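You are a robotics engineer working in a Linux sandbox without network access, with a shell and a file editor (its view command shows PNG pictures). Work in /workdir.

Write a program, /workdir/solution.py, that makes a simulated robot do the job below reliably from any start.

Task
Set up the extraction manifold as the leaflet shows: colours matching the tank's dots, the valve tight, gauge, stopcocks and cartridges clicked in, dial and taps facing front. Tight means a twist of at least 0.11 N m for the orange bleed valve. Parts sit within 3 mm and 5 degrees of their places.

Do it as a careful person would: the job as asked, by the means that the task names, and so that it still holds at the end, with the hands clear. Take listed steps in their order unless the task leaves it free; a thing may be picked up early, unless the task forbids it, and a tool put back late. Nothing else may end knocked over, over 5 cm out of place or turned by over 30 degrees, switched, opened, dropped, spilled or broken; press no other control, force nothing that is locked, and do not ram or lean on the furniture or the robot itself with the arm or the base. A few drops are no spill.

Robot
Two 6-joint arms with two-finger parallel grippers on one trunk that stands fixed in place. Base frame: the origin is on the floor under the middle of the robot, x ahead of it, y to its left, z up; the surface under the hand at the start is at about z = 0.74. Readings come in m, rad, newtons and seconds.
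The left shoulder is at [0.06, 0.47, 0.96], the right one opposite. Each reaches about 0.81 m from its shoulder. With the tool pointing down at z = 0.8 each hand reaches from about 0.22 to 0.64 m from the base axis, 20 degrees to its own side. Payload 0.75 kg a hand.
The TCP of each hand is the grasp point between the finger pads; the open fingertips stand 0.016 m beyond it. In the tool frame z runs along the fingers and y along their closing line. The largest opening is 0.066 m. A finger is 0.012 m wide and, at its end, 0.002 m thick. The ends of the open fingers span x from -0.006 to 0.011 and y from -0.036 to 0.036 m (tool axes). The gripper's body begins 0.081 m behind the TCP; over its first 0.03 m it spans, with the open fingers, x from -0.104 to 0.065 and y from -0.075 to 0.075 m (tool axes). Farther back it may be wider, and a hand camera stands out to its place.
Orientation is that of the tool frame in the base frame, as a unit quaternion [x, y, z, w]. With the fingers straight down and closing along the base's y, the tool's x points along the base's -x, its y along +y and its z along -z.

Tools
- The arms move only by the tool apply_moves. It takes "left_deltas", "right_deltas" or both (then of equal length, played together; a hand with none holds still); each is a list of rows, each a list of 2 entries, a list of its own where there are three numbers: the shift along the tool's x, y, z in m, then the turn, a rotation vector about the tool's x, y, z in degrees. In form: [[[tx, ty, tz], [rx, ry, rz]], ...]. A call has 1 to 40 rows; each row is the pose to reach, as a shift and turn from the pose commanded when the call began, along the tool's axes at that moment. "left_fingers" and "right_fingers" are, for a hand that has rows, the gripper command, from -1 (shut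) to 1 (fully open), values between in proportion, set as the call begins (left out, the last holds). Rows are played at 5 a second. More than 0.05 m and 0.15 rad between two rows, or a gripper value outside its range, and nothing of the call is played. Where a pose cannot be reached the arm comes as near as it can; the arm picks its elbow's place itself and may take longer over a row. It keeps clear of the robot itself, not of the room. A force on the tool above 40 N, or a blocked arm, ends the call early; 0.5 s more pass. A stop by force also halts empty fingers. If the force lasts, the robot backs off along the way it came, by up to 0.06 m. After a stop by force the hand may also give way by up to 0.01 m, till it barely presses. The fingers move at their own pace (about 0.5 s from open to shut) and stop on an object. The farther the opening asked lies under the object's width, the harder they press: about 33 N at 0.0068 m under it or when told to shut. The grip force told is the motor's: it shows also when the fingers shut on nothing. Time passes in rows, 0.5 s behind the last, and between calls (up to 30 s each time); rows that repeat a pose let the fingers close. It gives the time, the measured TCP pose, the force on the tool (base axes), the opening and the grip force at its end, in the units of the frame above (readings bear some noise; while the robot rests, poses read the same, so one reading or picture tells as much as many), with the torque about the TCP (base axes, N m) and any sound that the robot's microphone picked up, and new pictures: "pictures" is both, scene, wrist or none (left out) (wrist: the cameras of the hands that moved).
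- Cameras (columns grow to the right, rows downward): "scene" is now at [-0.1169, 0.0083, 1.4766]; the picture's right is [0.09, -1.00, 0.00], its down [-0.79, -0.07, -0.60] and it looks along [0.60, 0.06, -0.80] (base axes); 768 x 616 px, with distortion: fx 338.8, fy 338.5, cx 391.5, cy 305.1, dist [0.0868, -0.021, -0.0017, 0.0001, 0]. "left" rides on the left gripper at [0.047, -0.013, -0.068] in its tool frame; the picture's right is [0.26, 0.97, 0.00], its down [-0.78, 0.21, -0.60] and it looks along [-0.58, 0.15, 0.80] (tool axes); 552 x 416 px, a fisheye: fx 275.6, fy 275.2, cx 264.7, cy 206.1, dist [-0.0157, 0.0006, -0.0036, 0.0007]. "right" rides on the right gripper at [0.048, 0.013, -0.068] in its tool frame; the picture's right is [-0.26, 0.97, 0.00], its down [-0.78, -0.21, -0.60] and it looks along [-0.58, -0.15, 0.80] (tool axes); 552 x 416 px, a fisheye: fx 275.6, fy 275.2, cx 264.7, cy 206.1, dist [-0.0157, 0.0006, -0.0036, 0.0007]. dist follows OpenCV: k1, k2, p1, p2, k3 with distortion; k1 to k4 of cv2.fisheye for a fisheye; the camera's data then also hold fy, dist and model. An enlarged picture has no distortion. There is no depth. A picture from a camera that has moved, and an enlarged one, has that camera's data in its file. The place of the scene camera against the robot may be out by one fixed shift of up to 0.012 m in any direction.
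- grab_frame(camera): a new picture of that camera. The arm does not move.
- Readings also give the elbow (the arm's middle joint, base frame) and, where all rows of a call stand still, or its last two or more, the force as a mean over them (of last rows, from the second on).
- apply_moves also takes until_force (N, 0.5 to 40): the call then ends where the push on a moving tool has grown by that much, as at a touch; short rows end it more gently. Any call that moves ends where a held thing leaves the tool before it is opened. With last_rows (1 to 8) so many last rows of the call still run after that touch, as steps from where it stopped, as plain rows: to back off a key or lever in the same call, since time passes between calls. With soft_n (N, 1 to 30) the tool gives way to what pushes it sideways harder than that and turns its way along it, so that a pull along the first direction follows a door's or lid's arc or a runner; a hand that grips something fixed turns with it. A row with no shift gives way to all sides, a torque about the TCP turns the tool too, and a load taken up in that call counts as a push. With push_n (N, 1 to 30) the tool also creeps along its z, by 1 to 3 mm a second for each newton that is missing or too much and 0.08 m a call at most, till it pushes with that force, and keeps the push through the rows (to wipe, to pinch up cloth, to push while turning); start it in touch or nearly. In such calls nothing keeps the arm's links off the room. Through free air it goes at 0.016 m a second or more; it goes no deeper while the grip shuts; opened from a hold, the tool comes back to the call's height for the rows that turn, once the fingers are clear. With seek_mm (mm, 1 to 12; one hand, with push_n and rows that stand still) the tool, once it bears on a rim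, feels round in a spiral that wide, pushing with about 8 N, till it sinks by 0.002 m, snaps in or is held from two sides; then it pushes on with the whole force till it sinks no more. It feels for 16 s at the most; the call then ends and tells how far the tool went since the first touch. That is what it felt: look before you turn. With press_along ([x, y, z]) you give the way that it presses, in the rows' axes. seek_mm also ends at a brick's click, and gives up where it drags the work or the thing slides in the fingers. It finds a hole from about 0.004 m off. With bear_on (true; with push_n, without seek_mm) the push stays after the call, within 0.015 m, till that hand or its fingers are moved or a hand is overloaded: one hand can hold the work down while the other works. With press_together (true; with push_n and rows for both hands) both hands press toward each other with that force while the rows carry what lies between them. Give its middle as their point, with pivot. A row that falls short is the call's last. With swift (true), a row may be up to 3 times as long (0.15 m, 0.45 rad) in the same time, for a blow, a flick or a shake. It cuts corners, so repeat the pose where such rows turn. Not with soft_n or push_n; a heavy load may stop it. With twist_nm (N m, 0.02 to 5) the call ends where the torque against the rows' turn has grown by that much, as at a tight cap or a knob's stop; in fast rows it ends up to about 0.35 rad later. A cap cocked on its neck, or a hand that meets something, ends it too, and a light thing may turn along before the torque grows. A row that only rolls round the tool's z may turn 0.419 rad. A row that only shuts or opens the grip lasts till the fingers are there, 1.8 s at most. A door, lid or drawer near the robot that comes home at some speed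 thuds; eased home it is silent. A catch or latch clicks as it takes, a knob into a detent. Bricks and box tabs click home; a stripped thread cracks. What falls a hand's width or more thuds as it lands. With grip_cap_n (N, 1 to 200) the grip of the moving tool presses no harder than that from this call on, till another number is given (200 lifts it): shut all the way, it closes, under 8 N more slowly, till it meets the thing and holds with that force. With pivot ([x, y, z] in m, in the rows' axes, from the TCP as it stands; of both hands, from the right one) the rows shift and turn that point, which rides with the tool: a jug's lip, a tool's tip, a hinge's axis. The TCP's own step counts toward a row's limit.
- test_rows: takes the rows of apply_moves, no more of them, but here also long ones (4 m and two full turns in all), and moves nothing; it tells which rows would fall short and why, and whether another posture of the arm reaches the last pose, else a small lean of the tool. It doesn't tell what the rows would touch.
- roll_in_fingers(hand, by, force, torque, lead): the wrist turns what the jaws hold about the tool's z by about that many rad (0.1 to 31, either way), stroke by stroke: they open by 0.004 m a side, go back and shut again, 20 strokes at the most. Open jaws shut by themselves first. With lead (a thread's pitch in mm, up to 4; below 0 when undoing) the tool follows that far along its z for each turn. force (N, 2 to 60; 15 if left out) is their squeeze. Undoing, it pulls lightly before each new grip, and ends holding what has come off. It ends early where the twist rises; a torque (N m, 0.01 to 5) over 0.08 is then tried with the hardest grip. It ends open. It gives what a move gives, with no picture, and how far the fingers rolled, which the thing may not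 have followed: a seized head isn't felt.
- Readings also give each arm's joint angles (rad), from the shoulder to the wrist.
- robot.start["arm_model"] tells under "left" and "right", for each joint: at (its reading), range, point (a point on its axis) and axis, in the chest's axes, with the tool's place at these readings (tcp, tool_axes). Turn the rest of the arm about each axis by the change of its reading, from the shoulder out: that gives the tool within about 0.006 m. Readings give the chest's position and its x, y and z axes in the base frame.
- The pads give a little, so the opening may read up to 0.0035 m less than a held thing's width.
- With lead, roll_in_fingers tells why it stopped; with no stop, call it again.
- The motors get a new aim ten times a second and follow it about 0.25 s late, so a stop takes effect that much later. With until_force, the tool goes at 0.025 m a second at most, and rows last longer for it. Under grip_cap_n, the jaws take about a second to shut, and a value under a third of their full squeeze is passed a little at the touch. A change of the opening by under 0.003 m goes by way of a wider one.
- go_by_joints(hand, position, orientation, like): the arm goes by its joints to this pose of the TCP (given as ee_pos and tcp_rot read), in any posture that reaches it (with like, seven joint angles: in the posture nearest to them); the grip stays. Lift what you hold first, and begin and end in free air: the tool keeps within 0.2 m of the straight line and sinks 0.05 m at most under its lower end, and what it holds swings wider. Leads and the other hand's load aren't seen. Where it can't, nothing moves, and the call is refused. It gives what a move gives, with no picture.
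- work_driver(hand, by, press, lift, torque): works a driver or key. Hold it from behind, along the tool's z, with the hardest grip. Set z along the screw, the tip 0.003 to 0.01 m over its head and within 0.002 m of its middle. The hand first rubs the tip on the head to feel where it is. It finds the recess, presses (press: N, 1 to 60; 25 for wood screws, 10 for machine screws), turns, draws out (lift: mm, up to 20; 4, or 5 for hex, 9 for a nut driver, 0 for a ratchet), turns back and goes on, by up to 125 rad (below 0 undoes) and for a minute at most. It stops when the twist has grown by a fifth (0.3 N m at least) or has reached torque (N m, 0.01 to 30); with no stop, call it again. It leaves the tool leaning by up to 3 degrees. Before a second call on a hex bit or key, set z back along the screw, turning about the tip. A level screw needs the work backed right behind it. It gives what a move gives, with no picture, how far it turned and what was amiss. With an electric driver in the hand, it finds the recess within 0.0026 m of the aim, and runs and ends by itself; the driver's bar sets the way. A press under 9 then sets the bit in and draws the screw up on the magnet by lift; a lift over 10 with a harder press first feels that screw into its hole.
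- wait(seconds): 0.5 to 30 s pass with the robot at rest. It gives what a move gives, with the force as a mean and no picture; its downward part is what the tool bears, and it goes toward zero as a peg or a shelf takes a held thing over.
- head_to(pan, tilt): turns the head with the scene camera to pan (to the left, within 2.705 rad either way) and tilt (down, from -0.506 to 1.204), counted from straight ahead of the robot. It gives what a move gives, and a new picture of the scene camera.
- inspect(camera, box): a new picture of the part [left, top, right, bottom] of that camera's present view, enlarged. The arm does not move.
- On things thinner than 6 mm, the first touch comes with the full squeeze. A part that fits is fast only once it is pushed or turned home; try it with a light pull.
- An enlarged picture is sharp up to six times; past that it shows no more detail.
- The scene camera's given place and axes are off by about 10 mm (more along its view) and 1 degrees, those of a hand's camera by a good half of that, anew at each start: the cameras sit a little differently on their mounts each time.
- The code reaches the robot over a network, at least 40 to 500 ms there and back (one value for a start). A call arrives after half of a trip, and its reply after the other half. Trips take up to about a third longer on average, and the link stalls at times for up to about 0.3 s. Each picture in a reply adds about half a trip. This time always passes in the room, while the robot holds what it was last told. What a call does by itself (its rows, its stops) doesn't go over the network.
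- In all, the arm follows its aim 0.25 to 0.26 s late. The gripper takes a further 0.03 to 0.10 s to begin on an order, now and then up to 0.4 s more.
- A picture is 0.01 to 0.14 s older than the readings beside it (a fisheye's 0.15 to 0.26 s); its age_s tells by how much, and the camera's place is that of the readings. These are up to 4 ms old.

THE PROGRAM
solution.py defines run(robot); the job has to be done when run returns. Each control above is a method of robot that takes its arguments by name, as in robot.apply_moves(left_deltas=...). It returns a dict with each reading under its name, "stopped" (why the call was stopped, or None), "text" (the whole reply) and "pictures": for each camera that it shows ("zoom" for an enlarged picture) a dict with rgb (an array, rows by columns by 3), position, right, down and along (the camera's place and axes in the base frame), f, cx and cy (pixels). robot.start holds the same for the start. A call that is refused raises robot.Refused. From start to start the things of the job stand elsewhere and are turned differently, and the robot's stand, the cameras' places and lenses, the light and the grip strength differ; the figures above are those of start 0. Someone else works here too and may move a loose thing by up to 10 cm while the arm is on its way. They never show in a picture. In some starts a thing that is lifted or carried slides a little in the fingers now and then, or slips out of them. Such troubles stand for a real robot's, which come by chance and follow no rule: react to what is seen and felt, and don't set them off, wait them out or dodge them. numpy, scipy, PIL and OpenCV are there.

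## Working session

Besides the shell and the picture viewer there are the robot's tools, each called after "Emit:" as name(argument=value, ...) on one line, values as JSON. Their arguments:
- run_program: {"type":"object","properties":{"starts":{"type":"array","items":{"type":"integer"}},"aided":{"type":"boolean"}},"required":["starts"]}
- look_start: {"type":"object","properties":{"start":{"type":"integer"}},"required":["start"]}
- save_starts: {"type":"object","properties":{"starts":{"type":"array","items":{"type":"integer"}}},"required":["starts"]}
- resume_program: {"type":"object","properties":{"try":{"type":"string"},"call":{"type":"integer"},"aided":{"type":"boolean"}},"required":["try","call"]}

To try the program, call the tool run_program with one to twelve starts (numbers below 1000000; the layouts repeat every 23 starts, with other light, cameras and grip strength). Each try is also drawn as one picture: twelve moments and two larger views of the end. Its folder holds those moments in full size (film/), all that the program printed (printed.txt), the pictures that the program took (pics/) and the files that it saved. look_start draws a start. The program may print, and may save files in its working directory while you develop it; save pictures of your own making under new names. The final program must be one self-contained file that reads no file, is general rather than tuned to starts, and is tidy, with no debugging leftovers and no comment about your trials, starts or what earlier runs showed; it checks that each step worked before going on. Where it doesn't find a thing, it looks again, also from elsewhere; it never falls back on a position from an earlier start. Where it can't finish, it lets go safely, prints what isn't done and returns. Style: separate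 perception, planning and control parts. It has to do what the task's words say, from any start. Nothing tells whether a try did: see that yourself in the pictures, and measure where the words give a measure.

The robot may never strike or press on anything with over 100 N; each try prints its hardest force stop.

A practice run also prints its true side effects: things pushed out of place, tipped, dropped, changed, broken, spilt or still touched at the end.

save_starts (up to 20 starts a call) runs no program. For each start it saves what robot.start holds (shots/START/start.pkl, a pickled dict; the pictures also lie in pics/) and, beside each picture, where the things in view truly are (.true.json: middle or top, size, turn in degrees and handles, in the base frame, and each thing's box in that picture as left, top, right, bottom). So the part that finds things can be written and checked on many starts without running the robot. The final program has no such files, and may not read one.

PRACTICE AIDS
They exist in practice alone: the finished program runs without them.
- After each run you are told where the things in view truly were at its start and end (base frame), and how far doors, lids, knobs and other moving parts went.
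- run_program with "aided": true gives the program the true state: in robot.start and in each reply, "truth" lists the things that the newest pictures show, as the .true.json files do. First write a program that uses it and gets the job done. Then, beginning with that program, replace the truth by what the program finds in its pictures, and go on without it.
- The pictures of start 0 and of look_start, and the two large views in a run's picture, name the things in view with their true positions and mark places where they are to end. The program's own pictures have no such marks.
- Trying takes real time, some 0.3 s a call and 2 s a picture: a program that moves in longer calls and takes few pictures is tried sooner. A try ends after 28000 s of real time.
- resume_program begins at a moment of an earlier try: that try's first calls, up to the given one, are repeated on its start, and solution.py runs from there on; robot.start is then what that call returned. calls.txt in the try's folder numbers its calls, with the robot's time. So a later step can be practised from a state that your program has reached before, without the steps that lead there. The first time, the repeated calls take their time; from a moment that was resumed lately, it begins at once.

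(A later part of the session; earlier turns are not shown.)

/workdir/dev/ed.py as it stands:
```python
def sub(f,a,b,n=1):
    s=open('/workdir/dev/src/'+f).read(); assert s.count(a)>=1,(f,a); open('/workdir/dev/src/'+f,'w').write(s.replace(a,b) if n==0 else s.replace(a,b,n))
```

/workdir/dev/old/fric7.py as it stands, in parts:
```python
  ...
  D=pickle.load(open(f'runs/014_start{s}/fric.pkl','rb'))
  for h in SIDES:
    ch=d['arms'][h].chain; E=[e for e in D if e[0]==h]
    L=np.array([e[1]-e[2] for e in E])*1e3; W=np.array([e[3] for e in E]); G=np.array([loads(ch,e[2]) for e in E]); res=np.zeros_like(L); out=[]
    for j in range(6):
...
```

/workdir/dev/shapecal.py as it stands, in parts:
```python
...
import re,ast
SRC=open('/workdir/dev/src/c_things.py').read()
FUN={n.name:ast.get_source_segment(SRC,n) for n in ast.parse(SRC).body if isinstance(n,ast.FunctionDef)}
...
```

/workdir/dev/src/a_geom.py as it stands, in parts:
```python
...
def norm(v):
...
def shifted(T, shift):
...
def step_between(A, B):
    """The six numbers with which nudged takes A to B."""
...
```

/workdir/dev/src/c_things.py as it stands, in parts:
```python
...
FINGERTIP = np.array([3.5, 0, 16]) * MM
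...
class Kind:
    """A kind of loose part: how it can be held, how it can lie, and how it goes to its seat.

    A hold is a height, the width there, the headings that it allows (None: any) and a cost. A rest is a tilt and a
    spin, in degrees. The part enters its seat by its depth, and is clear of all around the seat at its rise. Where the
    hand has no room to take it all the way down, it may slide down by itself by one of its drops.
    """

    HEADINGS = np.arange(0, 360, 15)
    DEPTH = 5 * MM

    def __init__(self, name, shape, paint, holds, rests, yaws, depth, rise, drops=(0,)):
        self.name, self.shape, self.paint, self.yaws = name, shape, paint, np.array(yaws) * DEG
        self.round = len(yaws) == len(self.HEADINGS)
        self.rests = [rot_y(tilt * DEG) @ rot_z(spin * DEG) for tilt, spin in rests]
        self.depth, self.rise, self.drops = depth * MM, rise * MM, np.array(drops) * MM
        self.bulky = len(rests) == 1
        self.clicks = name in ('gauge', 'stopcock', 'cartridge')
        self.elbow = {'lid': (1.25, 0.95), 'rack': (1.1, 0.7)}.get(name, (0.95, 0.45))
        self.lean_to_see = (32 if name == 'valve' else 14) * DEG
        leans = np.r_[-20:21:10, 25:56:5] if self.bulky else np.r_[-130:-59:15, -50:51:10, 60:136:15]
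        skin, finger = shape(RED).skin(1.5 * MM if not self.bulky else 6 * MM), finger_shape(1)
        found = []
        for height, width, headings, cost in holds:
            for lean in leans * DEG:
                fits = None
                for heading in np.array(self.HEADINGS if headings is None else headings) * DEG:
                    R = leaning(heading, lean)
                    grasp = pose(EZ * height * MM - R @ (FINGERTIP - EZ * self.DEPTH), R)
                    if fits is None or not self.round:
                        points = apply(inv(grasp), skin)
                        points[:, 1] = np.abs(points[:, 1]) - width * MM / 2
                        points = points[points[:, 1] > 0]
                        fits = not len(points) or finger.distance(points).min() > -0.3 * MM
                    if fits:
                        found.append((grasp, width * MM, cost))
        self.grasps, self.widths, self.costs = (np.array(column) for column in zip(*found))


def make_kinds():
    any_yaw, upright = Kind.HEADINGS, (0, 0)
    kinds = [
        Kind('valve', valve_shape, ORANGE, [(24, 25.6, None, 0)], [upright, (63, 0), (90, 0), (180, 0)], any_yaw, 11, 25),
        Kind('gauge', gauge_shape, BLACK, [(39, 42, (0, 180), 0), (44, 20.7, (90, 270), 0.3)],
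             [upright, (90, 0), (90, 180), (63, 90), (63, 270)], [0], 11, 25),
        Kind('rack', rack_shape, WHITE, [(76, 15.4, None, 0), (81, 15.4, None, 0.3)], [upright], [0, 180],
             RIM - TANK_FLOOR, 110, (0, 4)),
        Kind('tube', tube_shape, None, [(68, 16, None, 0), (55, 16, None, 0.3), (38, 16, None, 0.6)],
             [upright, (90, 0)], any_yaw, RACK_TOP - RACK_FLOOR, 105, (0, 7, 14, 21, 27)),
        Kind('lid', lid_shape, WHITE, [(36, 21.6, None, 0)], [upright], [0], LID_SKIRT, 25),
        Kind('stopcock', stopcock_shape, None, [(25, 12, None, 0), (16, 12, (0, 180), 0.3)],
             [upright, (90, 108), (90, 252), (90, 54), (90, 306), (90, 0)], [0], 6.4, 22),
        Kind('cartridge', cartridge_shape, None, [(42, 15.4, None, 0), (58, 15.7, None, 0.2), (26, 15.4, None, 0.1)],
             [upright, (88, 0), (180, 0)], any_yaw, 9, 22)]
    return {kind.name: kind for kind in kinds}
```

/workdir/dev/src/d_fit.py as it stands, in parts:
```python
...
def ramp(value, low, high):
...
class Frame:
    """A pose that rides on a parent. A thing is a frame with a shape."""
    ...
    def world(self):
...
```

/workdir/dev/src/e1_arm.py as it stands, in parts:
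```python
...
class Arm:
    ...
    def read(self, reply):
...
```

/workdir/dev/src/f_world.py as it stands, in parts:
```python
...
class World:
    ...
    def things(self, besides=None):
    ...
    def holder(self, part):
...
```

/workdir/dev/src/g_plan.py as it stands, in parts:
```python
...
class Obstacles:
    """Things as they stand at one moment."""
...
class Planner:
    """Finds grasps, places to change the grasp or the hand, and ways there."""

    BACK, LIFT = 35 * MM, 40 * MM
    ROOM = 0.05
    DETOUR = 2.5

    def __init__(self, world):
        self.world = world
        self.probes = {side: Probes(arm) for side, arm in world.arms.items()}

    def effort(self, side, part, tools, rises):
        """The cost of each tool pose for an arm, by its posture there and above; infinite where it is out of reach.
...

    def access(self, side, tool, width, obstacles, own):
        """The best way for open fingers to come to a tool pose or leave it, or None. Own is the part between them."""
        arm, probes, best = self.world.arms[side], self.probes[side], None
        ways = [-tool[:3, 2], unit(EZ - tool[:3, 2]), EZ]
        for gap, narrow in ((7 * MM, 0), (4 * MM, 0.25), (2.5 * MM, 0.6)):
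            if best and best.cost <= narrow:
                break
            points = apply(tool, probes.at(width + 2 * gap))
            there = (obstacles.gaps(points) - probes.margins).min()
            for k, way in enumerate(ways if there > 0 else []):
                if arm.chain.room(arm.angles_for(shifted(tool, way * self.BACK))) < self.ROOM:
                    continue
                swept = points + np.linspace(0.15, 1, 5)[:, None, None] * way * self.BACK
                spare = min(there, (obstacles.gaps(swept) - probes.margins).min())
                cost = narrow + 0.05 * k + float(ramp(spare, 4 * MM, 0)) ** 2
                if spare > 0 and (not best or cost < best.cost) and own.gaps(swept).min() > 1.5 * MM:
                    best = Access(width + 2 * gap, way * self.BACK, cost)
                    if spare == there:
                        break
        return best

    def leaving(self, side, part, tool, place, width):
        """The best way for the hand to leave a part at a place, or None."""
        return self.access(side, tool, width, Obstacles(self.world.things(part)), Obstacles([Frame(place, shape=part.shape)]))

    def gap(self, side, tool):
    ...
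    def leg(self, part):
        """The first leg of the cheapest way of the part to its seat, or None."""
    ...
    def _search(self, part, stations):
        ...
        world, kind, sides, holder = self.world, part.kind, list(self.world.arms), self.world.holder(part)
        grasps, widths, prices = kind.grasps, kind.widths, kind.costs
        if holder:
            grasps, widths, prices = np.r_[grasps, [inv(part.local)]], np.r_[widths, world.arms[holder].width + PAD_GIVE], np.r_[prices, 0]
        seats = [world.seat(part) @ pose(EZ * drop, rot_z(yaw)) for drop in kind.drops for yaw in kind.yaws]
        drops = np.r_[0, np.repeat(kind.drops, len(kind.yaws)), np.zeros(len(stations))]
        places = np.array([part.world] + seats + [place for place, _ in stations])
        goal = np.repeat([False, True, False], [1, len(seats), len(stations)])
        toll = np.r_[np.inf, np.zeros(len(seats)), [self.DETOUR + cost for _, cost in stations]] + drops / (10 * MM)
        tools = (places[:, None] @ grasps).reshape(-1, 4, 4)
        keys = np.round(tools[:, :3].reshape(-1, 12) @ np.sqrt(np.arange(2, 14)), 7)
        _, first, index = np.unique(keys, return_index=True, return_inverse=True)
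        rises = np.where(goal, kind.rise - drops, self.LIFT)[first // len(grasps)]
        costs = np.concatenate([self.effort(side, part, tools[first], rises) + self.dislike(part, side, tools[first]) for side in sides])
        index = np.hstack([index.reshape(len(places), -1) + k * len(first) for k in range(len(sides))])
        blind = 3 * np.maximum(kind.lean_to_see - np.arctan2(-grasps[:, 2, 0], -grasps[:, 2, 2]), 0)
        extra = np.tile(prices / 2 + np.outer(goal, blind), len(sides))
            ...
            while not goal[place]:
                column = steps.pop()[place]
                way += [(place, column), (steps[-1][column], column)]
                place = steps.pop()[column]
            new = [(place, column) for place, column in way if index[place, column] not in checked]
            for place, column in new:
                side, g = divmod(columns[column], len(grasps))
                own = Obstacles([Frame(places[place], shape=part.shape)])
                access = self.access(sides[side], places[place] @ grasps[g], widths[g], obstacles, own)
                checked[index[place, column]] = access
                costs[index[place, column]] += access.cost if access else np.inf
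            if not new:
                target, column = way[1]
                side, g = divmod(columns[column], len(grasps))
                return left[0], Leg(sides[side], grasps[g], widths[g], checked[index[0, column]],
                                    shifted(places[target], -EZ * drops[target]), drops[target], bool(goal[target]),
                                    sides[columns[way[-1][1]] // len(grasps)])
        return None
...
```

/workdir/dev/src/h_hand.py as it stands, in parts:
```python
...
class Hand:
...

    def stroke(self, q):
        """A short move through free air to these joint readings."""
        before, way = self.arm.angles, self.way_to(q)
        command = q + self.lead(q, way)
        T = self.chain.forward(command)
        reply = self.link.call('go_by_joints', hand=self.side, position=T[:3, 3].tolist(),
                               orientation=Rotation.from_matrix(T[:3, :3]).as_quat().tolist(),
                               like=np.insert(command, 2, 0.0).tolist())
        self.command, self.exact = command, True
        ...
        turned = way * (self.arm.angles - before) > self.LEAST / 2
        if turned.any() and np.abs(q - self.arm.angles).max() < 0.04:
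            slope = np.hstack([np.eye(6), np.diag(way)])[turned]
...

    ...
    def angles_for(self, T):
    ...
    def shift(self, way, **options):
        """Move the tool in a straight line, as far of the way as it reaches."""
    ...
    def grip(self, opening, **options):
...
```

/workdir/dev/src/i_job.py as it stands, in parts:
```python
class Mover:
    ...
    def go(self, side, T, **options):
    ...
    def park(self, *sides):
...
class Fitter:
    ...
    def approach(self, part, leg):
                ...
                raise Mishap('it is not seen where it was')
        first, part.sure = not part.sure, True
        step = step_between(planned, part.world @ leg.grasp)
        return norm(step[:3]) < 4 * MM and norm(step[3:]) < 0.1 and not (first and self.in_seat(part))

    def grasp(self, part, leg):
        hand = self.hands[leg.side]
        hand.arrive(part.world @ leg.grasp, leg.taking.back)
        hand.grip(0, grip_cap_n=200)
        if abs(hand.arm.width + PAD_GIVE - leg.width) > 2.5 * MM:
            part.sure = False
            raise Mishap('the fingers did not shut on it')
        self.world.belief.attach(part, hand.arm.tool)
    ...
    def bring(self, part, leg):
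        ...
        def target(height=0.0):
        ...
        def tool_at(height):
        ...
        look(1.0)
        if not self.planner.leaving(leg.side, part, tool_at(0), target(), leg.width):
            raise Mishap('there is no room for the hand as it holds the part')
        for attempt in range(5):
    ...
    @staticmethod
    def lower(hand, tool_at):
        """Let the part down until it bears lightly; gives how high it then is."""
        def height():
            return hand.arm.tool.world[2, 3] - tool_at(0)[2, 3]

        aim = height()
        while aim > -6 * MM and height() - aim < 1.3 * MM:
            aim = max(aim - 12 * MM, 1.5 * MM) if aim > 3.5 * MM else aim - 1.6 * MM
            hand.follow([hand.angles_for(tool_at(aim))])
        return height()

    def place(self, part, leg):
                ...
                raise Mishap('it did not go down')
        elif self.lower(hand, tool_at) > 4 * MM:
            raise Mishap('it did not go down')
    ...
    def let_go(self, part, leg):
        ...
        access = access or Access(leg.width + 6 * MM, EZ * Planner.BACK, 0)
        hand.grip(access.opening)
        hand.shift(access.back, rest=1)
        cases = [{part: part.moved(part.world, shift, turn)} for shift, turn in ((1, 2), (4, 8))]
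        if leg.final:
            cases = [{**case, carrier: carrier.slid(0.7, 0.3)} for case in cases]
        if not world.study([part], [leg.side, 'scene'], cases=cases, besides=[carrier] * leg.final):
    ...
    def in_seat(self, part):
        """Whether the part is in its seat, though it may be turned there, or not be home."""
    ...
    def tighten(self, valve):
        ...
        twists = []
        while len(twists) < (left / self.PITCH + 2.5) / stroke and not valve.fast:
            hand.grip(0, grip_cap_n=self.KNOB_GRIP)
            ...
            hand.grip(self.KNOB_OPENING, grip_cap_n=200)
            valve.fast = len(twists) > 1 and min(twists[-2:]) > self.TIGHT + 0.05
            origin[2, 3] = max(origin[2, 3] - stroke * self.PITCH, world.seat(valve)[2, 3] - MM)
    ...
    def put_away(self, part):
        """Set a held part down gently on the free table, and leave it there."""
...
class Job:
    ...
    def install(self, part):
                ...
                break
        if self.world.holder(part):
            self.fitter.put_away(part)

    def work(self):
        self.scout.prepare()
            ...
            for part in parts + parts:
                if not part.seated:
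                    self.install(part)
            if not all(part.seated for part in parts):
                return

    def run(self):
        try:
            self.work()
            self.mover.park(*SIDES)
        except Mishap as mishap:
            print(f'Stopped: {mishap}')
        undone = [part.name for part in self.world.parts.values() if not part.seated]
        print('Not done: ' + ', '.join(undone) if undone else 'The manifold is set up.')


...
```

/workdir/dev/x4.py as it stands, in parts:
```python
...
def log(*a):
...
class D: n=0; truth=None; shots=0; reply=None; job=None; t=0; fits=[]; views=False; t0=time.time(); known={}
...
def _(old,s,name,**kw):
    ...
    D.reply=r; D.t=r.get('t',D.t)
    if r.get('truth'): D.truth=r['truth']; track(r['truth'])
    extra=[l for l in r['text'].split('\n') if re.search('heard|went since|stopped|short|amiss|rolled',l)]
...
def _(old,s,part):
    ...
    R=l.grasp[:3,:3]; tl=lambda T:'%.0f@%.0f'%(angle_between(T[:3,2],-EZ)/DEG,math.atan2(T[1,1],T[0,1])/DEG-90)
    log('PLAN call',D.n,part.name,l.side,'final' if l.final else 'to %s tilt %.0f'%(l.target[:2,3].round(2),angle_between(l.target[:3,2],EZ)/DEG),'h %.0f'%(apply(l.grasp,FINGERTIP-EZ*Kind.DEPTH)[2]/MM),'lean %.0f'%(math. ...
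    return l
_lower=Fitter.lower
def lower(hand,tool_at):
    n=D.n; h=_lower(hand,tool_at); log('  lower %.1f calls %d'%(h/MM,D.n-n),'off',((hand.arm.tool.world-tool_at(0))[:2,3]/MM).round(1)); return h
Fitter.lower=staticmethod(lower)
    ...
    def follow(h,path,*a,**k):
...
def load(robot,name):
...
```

View /tmp/m.jpg

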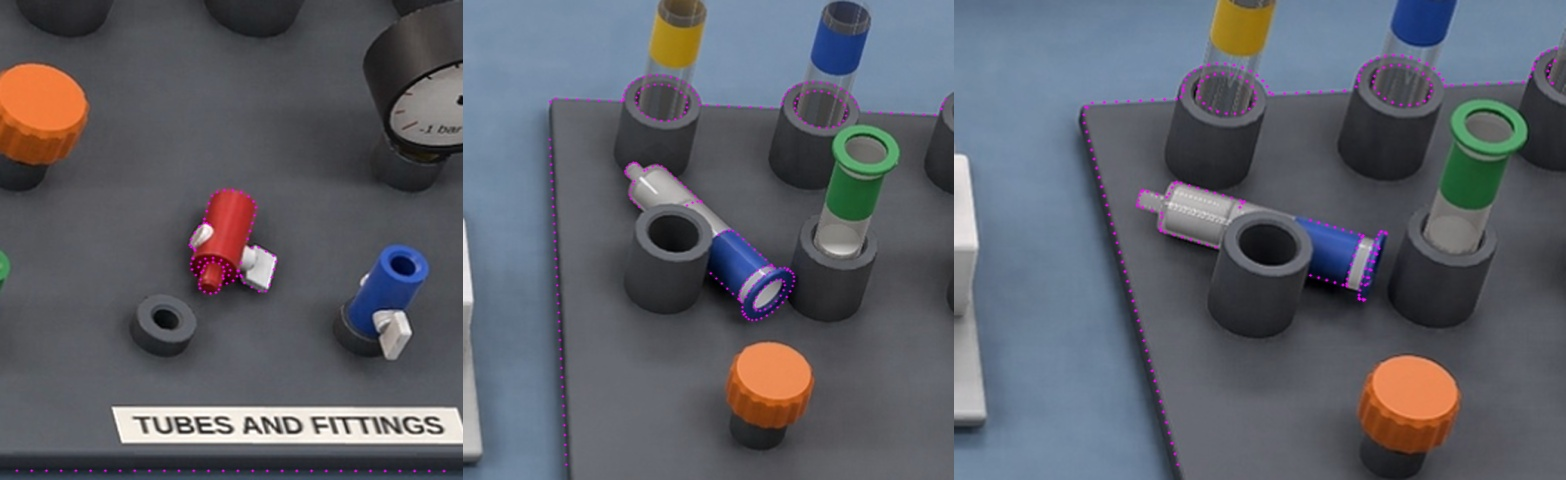

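```bash
cd /workdir; cat > /tmp/e.py <<'E'
from ed import sub
sub('c_things.py',"R @ (FINGERTIP - EZ * self.DEPTH), R)","R @ (FINGERTIP - EZ * (self.DEPTH if abs(lean) < 1 else self.SHALLOW)), R)")
sub('c_things.py',"    DEPTH = 5 * MM\n","    DEPTH, SHALLOW = 5 * MM, 3 * MM\n")
sub('c_things.py',"[(25, 12, None, 0), (16, 12, (0, 180), 0.3)]","[(25, 12, None, 0), (27.5, 12, None, 0.4), (16, 12, (0, 180), 0.3)]")
sub('c_things.py',"""[(42, 15.4, None, 0), (58, 15.7, None, 0.2), (26, 15.4, None, 0.1)],
""","""
             [(42, 15.4, None, 0), (58, 15.7, None, 0.2), (26, 15.4, None, 0.1), (18, 15.4, None, 0.5), (12, 15.4, None, 1)],
""")
sub('c_things.py',"cartridge_shape, None, \n","cartridge_shape, None,\n")
E
PYTHONPATH=dev python /tmp/e.py; OPENBLAS_NUM_THREADS=1 python /tmp/q.py
```

```text
8 red stopcock [ 0.424 -0.372  0.755] [ 0.9  -0.44 -0.02] low 750.5 in tray [-62.   2.   5.] [0.428, -0.381, 0.755]
left 0 []
right 103 [('2.6', '1', True), ('2.6', '1', True), ('2.2', '6', True), ('2.2', '6', True), ('2.0', '9', True), ('1.6', '14', True)]
0 blue cartridge [ 0.508 -0.199  0.76 ] [-0.85 -0.52  0.06] low 750.2 in tray [48. 68.  9.] [0.515, -0.201, 0.759]
left 0 []
right 264 [('-1.5', '22', False), ('-2.0', '19', False), ('-2.2', '16', False), ('-2.3', '14', False), ('-2.4', '19', False), ('-2.4', '15', False)]
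4 blue cartridge [ 0.578 -0.242  0.758] [-0.44 -0.89  0.07] low 748.4 in tray [49. 78.  9.] [0.542, -0.256, 0.759]
left 0 []
right 214 [('1.0', '15', True), ('-0.8', '15', False), ('-2.2', '34', False), ('-2.2', '11', False), ('-2.3', '4', False), ('-2.3', '16', False)]
```

```bash
cd /workdir; cat > /tmp/e.py <<'E'
from ed import sub
sub('g_plan.py','''    def access(self, side, tool, width, obstacles, own):
        """The best way for open fingers to come to a tool pose or leave it, or None. Own is the part between them."""
''','''    def access(self, side, tool, width, obstacles, own, graze=0.0):
        """The best way for open fingers to come to a tool pose or leave it, or None. Own is the part between them.

        At a high cost they may lack as much of their room as graze says.
        """
''')
sub('g_plan.py','enumerate(ways if there > 0 else [])','enumerate(ways if there > -graze else [])')
sub('g_plan.py','''                cost = narrow + 0.05 * k + float(ramp(spare, 4 * MM, 0)) ** 2
                if spare > 0 and''','''                cost = narrow + 0.05 * k + float(ramp(spare, 4 * MM, 0)) ** 2 + 3 * max(-spare / MM, 0)
                if spare > -graze and''')
sub('g_plan.py','''        return self.access(side, tool, width, Obstacles(self.world.things(part)), Obstacles([Frame(place, shape=part.shape)]))
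''','''        own = Obstacles([Frame(place, shape=part.shape)])
        return self.access(side, tool, width, Obstacles(self.world.things(part)), own, self.GRAZE)
''')
sub('g_plan.py','''widths[g], obstacles, own)
                checked''','''widths[g], obstacles, own, self.GRAZE * (place == 0))
                checked''')
sub('g_plan.py','''    BACK, LIFT = 35 * MM, 40 * MM
''','''    BACK, LIFT, GRAZE = 35 * MM, 40 * MM, 3.5 * MM
''')
sub('h_hand.py','''    def stroke(self, q):
        """A short move through free air to these joint readings."""
''','''    def stroke(self, q, free=True):
        """A short move to these joint readings. The lead is learnt from it if it is through free air."""
''')
sub('h_hand.py','if turned.any() and','if free and turned.any() and')
sub('i_job.py','''        first, part.sure = not part.sure, True
        step = step_between(planned, part.world @ leg.grasp)
        return norm(step[:3]) < 4 * MM and norm(step[3:]) < 0.1 and not (first and self.in_seat(part))

    def grasp(self, part, leg):
        hand = self.hands[leg.side]
''','''        first, part.sure = not part.sure, True
        step, cost = step_between(planned, part.world @ leg.grasp), leg.taking.cost
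        leg.taking = self.planner.leaving(leg.side, part, part.world @ leg.grasp, part.world, leg.width)
        as_planned = norm(step[:3]) < 6 * MM and norm(step[3:]) < 0.12 and leg.taking and leg.taking.cost < cost + 1
        return as_planned and not (first and self.in_seat(part))

    def grasp(self, part, leg):
        hand = self.hands[leg.side]
        if abs(hand.arm.width - leg.taking.opening) > 2 * MM:
            hand.grip(leg.taking.opening)
''')
sub('i_job.py','''        if not self.planner.leaving(leg.side, part, tool_at(0), target(), leg.width):
''','''        leaving = self.planner.leaving(leg.side, part, tool_at(leg.drop), target(leg.drop), leg.width)
        if not leaving or leaving.cost > 6:
''')
sub('i_job.py','''    def lower(hand, tool_at):
        """Let the part down until it bears lightly; gives how high it then is."""
        def height():
            return hand.arm.tool.world[2, 3] - tool_at(0)[2, 3]

        aim = height()
        while aim > -6 * MM and height() - aim < 1.3 * MM:
            aim = max(aim - 12 * MM, 1.5 * MM) if aim > 3.5 * MM else aim - 1.6 * MM
            hand.follow([hand.angles_for(tool_at(aim))])
        return height()
''','''    def lower(hand, tool_at, drop=0.0):
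        """Let the part down until it bears lightly, or has only its drop to go. Gives how far short of that it stays."""
        def height():
            return hand.arm.tool.world[2, 3] - tool_at(drop)[2, 3]

        aim, step = height(), 8 * MM
        while aim > (0 if drop else -5 * MM) and height() - aim < (3.5 if aim >= 0 else 1.5) * MM:
            aim, step = max(aim - step, 0) if aim > 0 else aim - 1.7 * MM, 14 * MM
            hand.stroke(hand.angles_for(tool_at(drop + aim)), free=False)
        return height()
''')
sub('i_job.py','elif self.lower(hand, tool_at) > 4 * MM:','elif self.lower(hand, tool_at, leg.drop) > 4 * MM:')
sub('i_job.py','''        hand.grip(access.opening)
        hand.shift(access.back, rest=1)
''','''        hand.grip(access.opening)
        if leg.drop:
            part.state = shifted(part.state, EZ * (leg.target - part.state)[2, 3])
        hand.shift(access.back, rest=1)
''')
sub('i_job.py','valve.fast = len(twists) > 1 and min(twists[-2:]) > self.TIGHT + 0.05','valve.fast = len(twists) > 2 and min(twists[-3:]) > self.TIGHT + 0.03 and np.mean(twists[-3:]) > self.TIGHT + 0.08')
sub('i_job.py','(left / self.PITCH + 2.5) / stroke and','(left / self.PITCH + 2.5) / stroke + 3 and')
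sub('i_job.py','''        if self.world.holder(part):
            self.fitter.put_away(part)

    def work(self):''','''        if not part.seated:
            self.withdraw()

    def withdraw(self):
        """Put down what is held, and take the hands to their sides."""
        for side, _ in itertools.product(SIDES, range(5)):
            try:
                if self.world.load(side):
                    self.fitter.put_away(self.world.load(side))
                self.mover.park(side)
            except Mishap as mishap:
                print(f'{side} hand: {mishap}')

    def work(self):''')
sub('i_job.py','''            self.work()
            self.mover.park(*SIDES)
        except Mishap as mishap:
            print(f'Stopped: {mishap}')
''','''            self.work()
        except (Mishap, np.linalg.LinAlgError) as mishap:
            print(f'Stopped: {mishap}')
        self.withdraw()
''')
E
PYTHONPATH=dev python /tmp/e.py; python - <<'E'
s=open('/workdir/dev/x4.py').read()
s=s.replace("def lower(hand,tool_at):\n    n=D.n; h=_lower(hand,tool_at)","def lower(hand,tool_at,*a):\n    n=D.n; h=_lower(hand,tool_at,*a)")
s=s.replace("""else 'held','%.1fs'""","""else 'held','drop %.0f'%(l.drop/MM) if l.drop else '','%.1fs'""")
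s=s.replace("    if r.get('truth'): D.truth","    for h in SIDES:\n        if h+'_ft_force' in r and norm(r[h+'_ft_force'])>33 and name!='inspect': log('   FORCE call',D.n,h,'%.0f'%norm(r[h+'_ft_force']),'elbow %.2f'%r[h+'_joint angles'][3])\n    if r.get('truth'): D.truth")
open('/workdir/dev/x4.py','w').write(s)
E
cat > solution.py <<'E'
import os; os.environ['OPENBLAS_NUM_THREADS']='1'
import sys; sys.path.insert(0,'/workdir/dev')
from x4 import *
def run(robot): D.views=True; go(robot)
E
dev/tp "0 5" "4 8 2 7"
```

```text
layout 0 [0.488 0.06 ] ; valve  R10/1.7/1.3 L20/1.5/1.7 ; gauge  R10/1.9/1.0 ; rack  L20/2.3/1.0 ; tube g R30/1.8/0.8v7 |b R30/1.6/0.9v14 |y R10/1.1/1.2 L20/1.4/1.2 |r R0/1.2/0.9 L10/1.2/1.1 ; lid  L40/1.3/1.5 ; stopc y R50/2.4/0.8 |g R40/2.1/0.9 |b R20/1.9/0.9 |r R10/2.0/1.2 L20/1.5/1.4 ; cartr r R60/1.5/0.8 |y R50/1.3/0.9 |g R30/1.8/0.9 |b R90/1.0/1.4 ; 45s
layout 5 [ 0.589 -0.039] ; valve  R10/1.6/1.0 L30/1.4/1.2 ; gauge  R20/1.7/0.9 ; rack  L0/1.7/1.2 R40/1.2/0.9v4 ; tube r R50/1.3/0.7v21 |y R50/1.3/0.9v21 |g R30/1.4/0.8v7 |b R40/1.5/0.9v14 ; lid  L35/1.1/1.2 R50/1.5/1.2 ; stopc r R50/2.3/0.7 |y R50/1.5/0.9 |g R30/2.1/0.9 |b R60/1.8/1.4 ; cartr r R60/1.3/0.9 |y R50/1.4/0.9 |g R40/1.2/1.1 |b R30/1.6/1.0 ; 64s
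layout 4 [0.533 0.012] ; valve  R10/1.8/1.2 L30/1.5/1.6 ; gauge  R10/1.7/1.0 ; rack  L35/1.9/1.0v4 ; tube g R30/1.7/0.9v7 |y R10/1.1/1.1 L30/1.5/0.8 |b R30/1.6/0.8v14 |r R10/1.3/1.1 L30/1.5/0.9v7 ; lid  L50/1.3/1.2 ; stopc y R50/1.8/1.0 |g R30/2.2/0.9 |b R20/2.2/0.9 |r R10/2.1/1.1 L20/1.4/1.0 ; cartr r R60/1.4/0.9 |y R50/1.3/1.0 |g R30/1.8/0.9 |b R90/1.2/1.2 ; 64s
layout 8 [ 0.532 -0.042] ; valve  R10/1.9/1.3 L30/1.6/1.5 ; gauge  R10/1.8/1.1 ; rack  L0/1.5/1.4 R35/1.3/1.0 ; tube r R40/1.2/0.8v14 |y R30/1.6/0.7v7 |g R20/1.6/0.9 |b R20/1.5/0.8 ; lid  L30/1.2/1.2 R35/1.5/1.2 ; stopc y R30/1.9/0.8 |r R3/1.9/0.9 L75/1.1/0.9 |g R20/2.2/1.0 |b R10/2.2/0.8 ; cartr r R50/1.2/1.1 |y R40/1.2/1.0 |g R20/1.8/0.9 |b R20/1.8/1.1 ; 45s
layout 2 [0.541 0.111] ; valve  R30/1.9/1.5 L30/1.5/1.7 ; gauge  R10/2.0/0.8 R30/0.9/0.8 ; rack  L25/2.4/1.1 ; tube b R40/1.5/0.8v27 |g R10/1.2/1.1 L30/1.5/0.9 |y R20/1.0/1.4 L20/1.4/1.1 |r R10/1.1/1.1 L10/1.1/0.9 ; lid  L40/1.1/1.2 ; stopc b R40/2.3/0.8 |g L40/0.9/1.4 |y R10/2.1/1.1 L20/1.4/1.2 |r R10/1.8/1.1 L20/1.4/1.3 ; cartr g R50/1.7/0.8 |b R40/1.2/0.8 |y R10/1.5/1.1 L20/1.4/1.1 |r R10/1.6/1.1 L20/1.4/1.2 ; 35s
layout 7 [0.485 0.06 ] ; valve  R12/2.0/1.5 L40/1.4/1.1 ; gauge  R10/2.0/1.1 ; rack  L20/2.1/1.1 ; tube g R30/1.9/0.9v7 |b R30/1.7/0.9v14 |y R0/0.9/1.3 L20/1.3/1.2 |r R0/1.3/1.3 L10/1.1/1.1 ; lid  L30/1.3/1.3 ; stopc y R50/2.4/0.9 |g R30/1.5/1.0 |b R30/2.3/1.0 |r R10/2.1/1.2 L20/1.5/1.5 ; cartr r R60/1.3/0.9 |y R50/1.4/0.9 |g R30/1.5/0.9 |b R20/1.8/0.9 ; 25s
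```

```bash
cd /workdir; sed -i 's#+ drops / (10 \* MM)$#+ drops / (10 * MM) + (drops / (20 * MM)) ** 2#' dev/src/g_plan.py; grep -n 'toll =' -A1 dev/src/g_plan.py; cat solution.py
```

```text
177:        toll = np.r_[np.inf, np.zeros(len(seats)), [self.DETOUR + cost for _, cost in stations]] + drops / (10 * MM) + (drops / (20 * MM)) ** 2
178-        tools = (places[:, None] @ grasps).reshape(-1, 4, 4)
import os; os.environ['OPENBLAS_NUM_THREADS']='1'
import sys; sys.path.insert(0,'/workdir/dev')
from x4 import *
def run(robot): D.views=True; go(robot)
```

Emit:
run_program(starts=[0,2,4,5,8,11], aided=true)

```text
start 0: the program ran to its end; ended at 1436 s after 793 calls; force stops 0; side effects: none; picture: runs/033_start0/film.png
truly, at the start (base frame, m): white tube rack middle [0.387, 0.41, 0.794], turned -91.0 degrees; cream manifold lid middle [0.624, 0.205, 0.764], turned -85.0 degrees; red collection tube middle [0.551, -0.299, 0.787], turned -94.0 degrees; yellow collection tube middle [0.558, -0.192, 0.787], turned -94.0 degrees; green collection tube middle [0.547, -0.353, 0.787], turned -94.0 degrees; blue collection tube middle [0.554, -0.245, 0.787], turned -94.0 degrees; red stopcock middle [0.376, -0.234, 0.766], turned -94.0 degrees; red extraction cartridge middle [0.487, -0.349, 0.786], turned -94.0 degrees; yellow stopcock middle [0.369, -0.342, 0.766], turned -94.0 degrees; yellow extraction cartridge middle [0.491, -0.295, 0.786], turned -94.0 degrees; green stopcock middle [0.379, -0.18, 0.766], turned -94.0 degrees; green extraction cartridge middle [0.494, -0.242, 0.786], turned -94.0 degrees; blue stopcock middle [0.394, -0.292, 0.765], turned 147.0 degrees; blue extraction cartridge middle [0.515, -0.201, 0.759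], turned -57.0 degrees; vacuum gauge middle [0.43, -0.319, 0.78], turned -94.0 degrees; orange bleed valve middle [0.437, -0.211, 0.765], turned -94.0 degrees
truly, at the end (base frame, m): white tube rack middle [0.487, 0.06, 0.798], turned -90.0 degrees; cream manifold lid middle [0.485, 0.06, 0.868], turned -90.0 degrees; red collection tube middle [0.488, 0.141, 0.795], turned -78.0 degrees; yellow collection tube middle [0.488, 0.101, 0.795], turned -34.0 degrees; green collection tube middle [0.487, 0.019, 0.795], turned -49.0 degrees; blue collection tube middle [0.487, -0.022, 0.795], turned -19.0 degrees; red stopcock middle [0.481, 0.142, 0.878], turned -87.0 degrees; red extraction cartridge middle [0.485, 0.142, 0.923], turned -135.0 degrees; yellow stopcock middle [0.481, 0.101, 0.878], turned -89.0 degrees; yellow extraction cartridge middle [0.485, 0.101, 0.923], turned -168.0 degrees; green stopcock middle [0.481, 0.018, 0.878], turned -91.0 degrees; green extraction cartridge middle [0.485, 0.018, 0.923], turned -79.0 degrees; blue stopcock middle [0.482, -0.022, 0.878], turned -89.0 degrees; blue extraction cartridge middle [0.486, -0.022, 0.923], turned 118.0 degrees; vacuum gauge middle [0.485, -0.097, 0.811], turned -90.0 degrees; orange bleed valve middle [0.484, 0.219, 0.796], turned -50.0 degrees
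valve: it did not get tight
green cartridge: it is not seen in the fingers, or its seat is not
The manifold is set up.

start 2: the program ran to its end; ended at 1254 s after 780 calls; force stops 0; side effects: none; picture: runs/033_start2/film.png
truly, at the start (base frame, m): white tube rack middle [0.373, 0.383, 0.794], turned -55.0 degrees; cream manifold lid middle [0.599, 0.511, 0.772], turned 180.0 degrees; red collection tube middle [0.583, -0.247, 0.787], turned -90.0 degrees; yellow collection tube middle [0.583, -0.139, 0.787], turned -90.0 degrees; green collection tube middle [0.583, -0.301, 0.787], turned -90.0 degrees; blue collection tube middle [0.583, -0.193, 0.787], turned -90.0 degrees; red stopcock middle [0.404, -0.193, 0.766], turned -90.0 degrees; red extraction cartridge middle [0.533, -0.32, 0.786], turned -137.0 degrees; yellow stopcock middle [0.404, -0.301, 0.766], turned -90.0 degrees; yellow extraction cartridge middle [0.523, -0.247, 0.786], turned -90.0 degrees; green stopcock middle [0.404, -0.139, 0.766], turned -90.0 degrees; green extraction cartridge middle [0.523, -0.193, 0.786], turned -90.0 degrees; blue stopcock middle [0.404, -0.247, 0.766], turned -90.0 degrees; blue extraction cartridge middle [0.523, -0.139, 0.786], turned -90.0 degrees; vacuum gauge middle [0.501, -0.441, 0.757], turned 126.0 degrees; orange bleed valve middle [0.461, -0.19, 0.76], turned -152.0 degrees
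truly, at the end (base frame, m): white tube rack middle [0.536, 0.111, 0.798], turned -90.0 degrees; cream manifold lid middle [0.535, 0.111, 0.868], turned -90.0 degrees; red collection tube middle [0.537, 0.192, 0.795], turned -74.0 degrees; yellow collection tube middle [0.537, 0.151, 0.795], turned -45.0 degrees; green collection tube middle [0.537, 0.069, 0.795], turned 30.0 degrees; blue collection tube middle [0.536, 0.03, 0.795], turned -14.0 degrees; red stopcock middle [0.531, 0.193, 0.878], turned -91.0 degrees; red extraction cartridge middle [0.535, 0.193, 0.923], turned -96.0 degrees; yellow stopcock middle [0.532, 0.152, 0.878], turned -90.0 degrees; yellow extraction cartridge middle [0.536, 0.152, 0.923], turned -47.0 degrees; green stopcock middle [0.532, 0.071, 0.878], turned -88.0 degrees; green extraction cartridge middle [0.536, 0.071, 0.923], turned -29.0 degrees; blue stopcock middle [0.532, 0.029, 0.878], turned -89.0 degrees; blue extraction cartridge middle [0.536, 0.03, 0.923], turned -13.0 degrees; vacuum gauge middle [0.535, -0.048, 0.811], turned 89.0 degrees; orange bleed valve middle [0.533, 0.268, 0.796], turned -29.0 degrees
yellow cartridge: it did not stay where it was put
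red cartridge: it did not stay where it was put
The manifold is set up.

start 4: the program ran to its end; ended at 1188 s after 741 calls; force stops 1, the hardest at 40 N; side effects: none; picture: runs/033_start4/film.png
truly, at the start (base frame, m): white tube rack middle [0.377, 0.473, 0.793], turned 101.0 degrees; cream manifold lid middle [0.599, 0.368, 0.772], turned 45.0 degrees; red collection tube middle [0.589, -0.356, 0.787], turned -85.0 degrees; yellow collection tube middle [0.58, -0.248, 0.787], turned -85.0 degrees; green collection tube middle [0.594, -0.409, 0.787], turned -85.0 degrees; blue collection tube middle [0.585, -0.302, 0.787], turned -85.0 degrees; red stopcock middle [0.405, -0.297, 0.765], turned -121.0 degrees; red extraction cartridge middle [0.534, -0.414, 0.786], turned -85.0 degrees; yellow stopcock middle [0.425, -0.415, 0.765], turned -12.0 degrees; yellow extraction cartridge middle [0.529, -0.36, 0.786], turned -85.0 degrees; green stopcock middle [0.402, -0.263, 0.766], turned -85.0 degrees; green extraction cartridge middle [0.525, -0.307, 0.786], turned -85.0 degrees; blue stopcock middle [0.411, -0.37, 0.766], turned -85.0 degrees; blue extraction cartridge middle [0.542, -0.256, 0.759], turned -25.0 degrees; vacuum gauge middle [0.484, -0.372, 0.78], turned 97.0 degrees; orange bleed valve middle [0.464, -0.285, 0.765], turned -85.0 degrees
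truly, at the end (base frame, m): white tube rack middle [0.533, 0.011, 0.798], turned -90.0 degrees; cream manifold lid middle [0.534, 0.012, 0.868], turned -89.0 degrees; red collection tube middle [0.532, 0.093, 0.795], turned 21.0 degrees; yellow collection tube middle [0.533, 0.051, 0.795], turned 35.0 degrees; green collection tube middle [0.534, -0.031, 0.795], turned -39.0 degrees; blue collection tube middle [0.534, -0.071, 0.795], turned 6.0 degrees; red stopcock middle [0.529, 0.094, 0.878], turned -85.0 degrees; red extraction cartridge middle [0.533, 0.094, 0.923], turned -113.0 degrees; yellow stopcock middle [0.53, 0.053, 0.878], turned -89.0 degrees; yellow extraction cartridge middle [0.534, 0.053, 0.923], turned -144.0 degrees; green stopcock middle [0.531, -0.029, 0.878], turned -84.0 degrees; green extraction cartridge middle [0.535, -0.029, 0.923], turned -94.0 degrees; blue stopcock middle [0.531, -0.069, 0.878], turned -90.0 degrees; blue extraction cartridge middle [0.535, -0.07, 0.923], turned 125.0 degrees; vacuum gauge middle [0.535, -0.147, 0.811], turned -89.0 degrees; orange bleed valve middle [0.531, 0.169, 0.796], turned -69.0 degrees
valve: stopped in row 25 (left hand): the force on the tool passed its limit at 40 N (the readings are from after the stop); the commanded pose is now the measured one
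red stopcock: it did not stay where it was put
green cartridge: it is not seen in the fingers, or its seat is not
green cartridge: it is not seen in the fingers, or its seat is not
The manifold is set up.

start 5: the program ran to its end; ended at 1274 s after 758 calls; force stops 0; side effects: none; picture: runs/033_start5/film.png
truly, at the start (base frame, m): white tube rack middle [0.437, 0.3, 0.794], turned 60.0 degrees; cream manifold lid middle [0.609, 0.359, 0.772], turned 88.0 degrees; red collection tube middle [0.65, -0.41, 0.787], turned -91.0 degrees; yellow collection tube middle [0.652, -0.302, 0.787], turned -91.0 degrees; green collection tube middle [0.649, -0.464, 0.787], turned -91.0 degrees; blue collection tube middle [0.651, -0.356, 0.787], turned -91.0 degrees; red stopcock middle [0.472, -0.354, 0.766], turned -91.0 degrees; red extraction cartridge middle [0.589, -0.463, 0.786], turned -91.0 degrees; yellow stopcock middle [0.457, -0.47, 0.765], turned -32.0 degrees; yellow extraction cartridge middle [0.59, -0.409, 0.786], turned -91.0 degrees; green stopcock middle [0.473, -0.3, 0.766], turned -91.0 degrees; green extraction cartridge middle [0.591, -0.355, 0.786], turned -91.0 degrees; blue stopcock middle [0.473, -0.438, 0.761], turned 179.0 degrees; blue extraction cartridge middle [0.592, -0.301, 0.786], turned -91.0 degrees; vacuum gauge middle [0.538, -0.451, 0.78], turned -127.0 degrees; orange bleed valve middle [0.532, -0.328, 0.765], turned -91.0 degrees
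truly, at the end (base frame, m): white tube rack middle [0.587, -0.04, 0.798], turned 90.0 degrees; cream manifold lid middle [0.586, -0.038, 0.868], turned -90.0 degrees; red collection tube middle [0.587, 0.042, 0.795], turned -105.0 degrees; yellow collection tube middle [0.587, 0.001, 0.795], turned -90.0 degrees; green collection tube middle [0.587, -0.082, 0.795], turned -61.0 degrees; blue collection tube middle [0.587, -0.122, 0.795], turned -91.0 degrees; red stopcock middle [0.583, 0.044, 0.88], turned -91.0 degrees; red extraction cartridge middle [0.587, 0.044, 0.924], turned -136.0 degrees; yellow stopcock middle [0.583, 0.003, 0.878], turned -94.0 degrees; yellow extraction cartridge middle [0.587, 0.003, 0.923], turned -124.0 degrees; green stopcock middle [0.583, -0.08, 0.878], turned -89.0 degrees; green extraction cartridge middle [0.587, -0.079, 0.923], turned -159.0 degrees; blue stopcock middle [0.583, -0.12, 0.878], turned -87.0 degrees; blue extraction cartridge middle [0.587, -0.12, 0.923], turned -58.0 degrees; vacuum gauge middle [0.585, -0.198, 0.811], turned -90.0 degrees; orange bleed valve middle [0.586, 0.118, 0.796], turned -41.0 degrees
lid: it is not seen in the fingers, or its seat is not
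blue stopcock: it is not seen in the fingers, or its seat is not
The manifold is set up.

start 8: the program ran to its end; ended at 1835 s after 999 calls; force stops 1, the hardest at 40 N; side effects: spe cock yellow on the floor; picture: runs/033_start8/film.png
truly, at the start (base frame, m): white tube rack middle [0.41, 0.167, 0.794], turned 92.0 degrees; cream manifold lid middle [0.63, 0.276, 0.771], turned 174.0 degrees; red collection tube middle [0.581, -0.413, 0.787], turned -91.0 degrees; yellow collection tube middle [0.581, -0.305, 0.787], turned -91.0 degrees; green collection tube middle [0.58, -0.467, 0.787], turned -91.0 degrees; blue collection tube middle [0.581, -0.359, 0.787], turned -91.0 degrees; red stopcock middle [0.428, -0.381, 0.755], turned 63.0 degrees; red extraction cartridge middle [0.52, -0.466, 0.786], turned -91.0 degrees; yellow stopcock middle [0.417, -0.471, 0.765], turned -24.0 degrees; yellow extraction cartridge middle [0.521, -0.412, 0.786], turned -91.0 degrees; green stopcock middle [0.403, -0.303, 0.766], turned -91.0 degrees; green extraction cartridge middle [0.521, -0.358, 0.786], turned -91.0 degrees; blue stopcock middle [0.402, -0.411, 0.766], turned -91.0 degrees; blue extraction cartridge middle [0.521, -0.304, 0.786], turned -91.0 degrees; vacuum gauge middle [0.461, -0.438, 0.78], turned -91.0 degrees; orange bleed valve middle [0.462, -0.33, 0.765], turned -91.0 degrees
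truly, at the end (base frame, m): white tube rack middle [0.537, -0.04, 0.798], turned 90.0 degrees; cream manifold lid middle [0.536, -0.04, 0.868], turned -90.0 degrees; red collection tube middle [0.537, 0.043, 0.795], turned -136.0 degrees; yellow collection tube middle [0.537, 0.002, 0.795], turned -46.0 degrees; green collection tube middle [0.537, -0.08, 0.795], turned -61.0 degrees; blue collection tube middle [0.537, -0.121, 0.795], turned -15.0 degrees; red stopcock middle [0.531, 0.042, 0.879], turned -91.0 degrees; red extraction cartridge middle [0.52, -0.466, 0.786], turned -91.0 degrees; yellow stopcock middle [0.259, 0.442, 1.009], turned 140.0 degrees; yellow extraction cartridge middle [0.521, -0.412, 0.786], turned -91.0 degrees; green stopcock middle [0.532, -0.081, 0.879], turned -90.0 degrees; green extraction cartridge middle [0.521, -0.358, 0.786], turned -91.0 degrees; blue stopcock middle [0.532, -0.122, 0.879], turned -90.0 degrees; blue extraction cartridge middle [0.522, -0.304, 0.786], turned -91.0 degrees; vacuum gauge middle [0.535, -0.198, 0.811], turned -88.0 degrees; orange bleed valve middle [0.534, 0.118, 0.796], turned 1.0 degrees
lid: it did not go down
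lid: stopped in row 7 (right hand): the force on the tool passed its limit at 40 N (the readings are from after the stop); the commanded pose is now the measured one
yellow stopcock: it is not seen in the fingers, or its seat is not
yellow stopcock: it is not seen in the fingers, or its seat is not
yellow stopcock: it did not stay where it was put
yellow stopcock: no way to grasp and place it was found
yellow stopcock: it is not found
yellow stopcock: it did not stay where it was put
yellow stopcock: no way to grasp and place it was found
yellow stopcock: no way to grasp and place it was found
yellow stopcock: no way to grasp and place it was found
yellow stopcock: no way to grasp and place it was found
Not done: yellow stopcock, red cartridge, yellow cartridge, green cartridge, blue cartridge

start 11: the program ran to its end; ended at 1760 s after 895 calls; force stops 0; side effects: none; picture: runs/033_start11/film.png
truly, at the start (base frame, m): white tube rack middle [0.422, 0.288, 0.794], turned -116.0 degrees; cream manifold lid middle [0.682, 0.266, 0.77], turned -68.0 degrees; red collection tube middle [0.646, -0.449, 0.787], turned -90.0 degrees; yellow collection tube middle [0.645, -0.341, 0.787], turned -90.0 degrees; green collection tube middle [0.646, -0.503, 0.787], turned -90.0 degrees; blue collection tube middle [0.646, -0.395, 0.787], turned -90.0 degrees; red stopcock middle [0.467, -0.396, 0.766], turned -90.0 degrees; red extraction cartridge middle [0.586, -0.504, 0.786], turned -90.0 degrees; yellow stopcock middle [0.467, -0.504, 0.766], turned -90.0 degrees; yellow extraction cartridge middle [0.586, -0.45, 0.786], turned -90.0 degrees; green stopcock middle [0.466, -0.342, 0.766], turned -90.0 degrees; green extraction cartridge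 middle [0.586, -0.396, 0.786], turned -90.0 degrees; blue stopcock middle [0.467, -0.45, 0.766], turned -90.0 degrees; blue extraction cartridge middle [0.585, -0.342, 0.786], turned -90.0 degrees; vacuum gauge middle [0.527, -0.477, 0.78], turned -90.0 degrees; orange bleed valve middle [0.546, -0.378, 0.765], turned 95.0 degrees
truly, at the end (base frame, m): white tube rack middle [0.577, -0.086, 0.798], turned -86.0 degrees; cream manifold lid middle [0.573, -0.084, 0.868], turned -86.0 degrees; red collection tube middle [0.572, -0.004, 0.795], turned -86.0 degrees; yellow collection tube middle [0.575, -0.045, 0.795], turned -101.0 degrees; green collection tube middle [0.58, -0.126, 0.795], turned -85.0 degrees; blue collection tube middle [0.583, -0.167, 0.795], turned -115.0 degrees; red stopcock middle [0.564, -0.003, 0.878], turned -90.0 degrees; red extraction cartridge middle [0.568, -0.003, 0.923], turned -122.0 degrees; yellow stopcock middle [0.567, -0.043, 0.88], turned -95.0 degrees; yellow extraction cartridge middle [0.571, -0.043, 0.924], turned -140.0 degrees; green stopcock middle [0.572, -0.125, 0.88], turned -99.0 degrees; green extraction cartridge middle [0.576, -0.125, 0.924], turned -128.0 degrees; blue stopcock middle [0.575, -0.166, 0.878], turned -88.0 degrees; blue extraction cartridge middle [0.578, -0.166, 0.923], turned -89.0 degrees; vacuum gauge middle [0.585, -0.243, 0.811], turned -85.0 degrees; orange bleed valve middle [0.564, 0.073, 0.796], turned 128.0 degrees
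valve: it is not seen where it was
valve: the fingers did not shut on it
valve: it did not get tight
lid: no free way was found
green cartridge: it is not seen in the fingers, or its seat is not
The manifold is set up.
```

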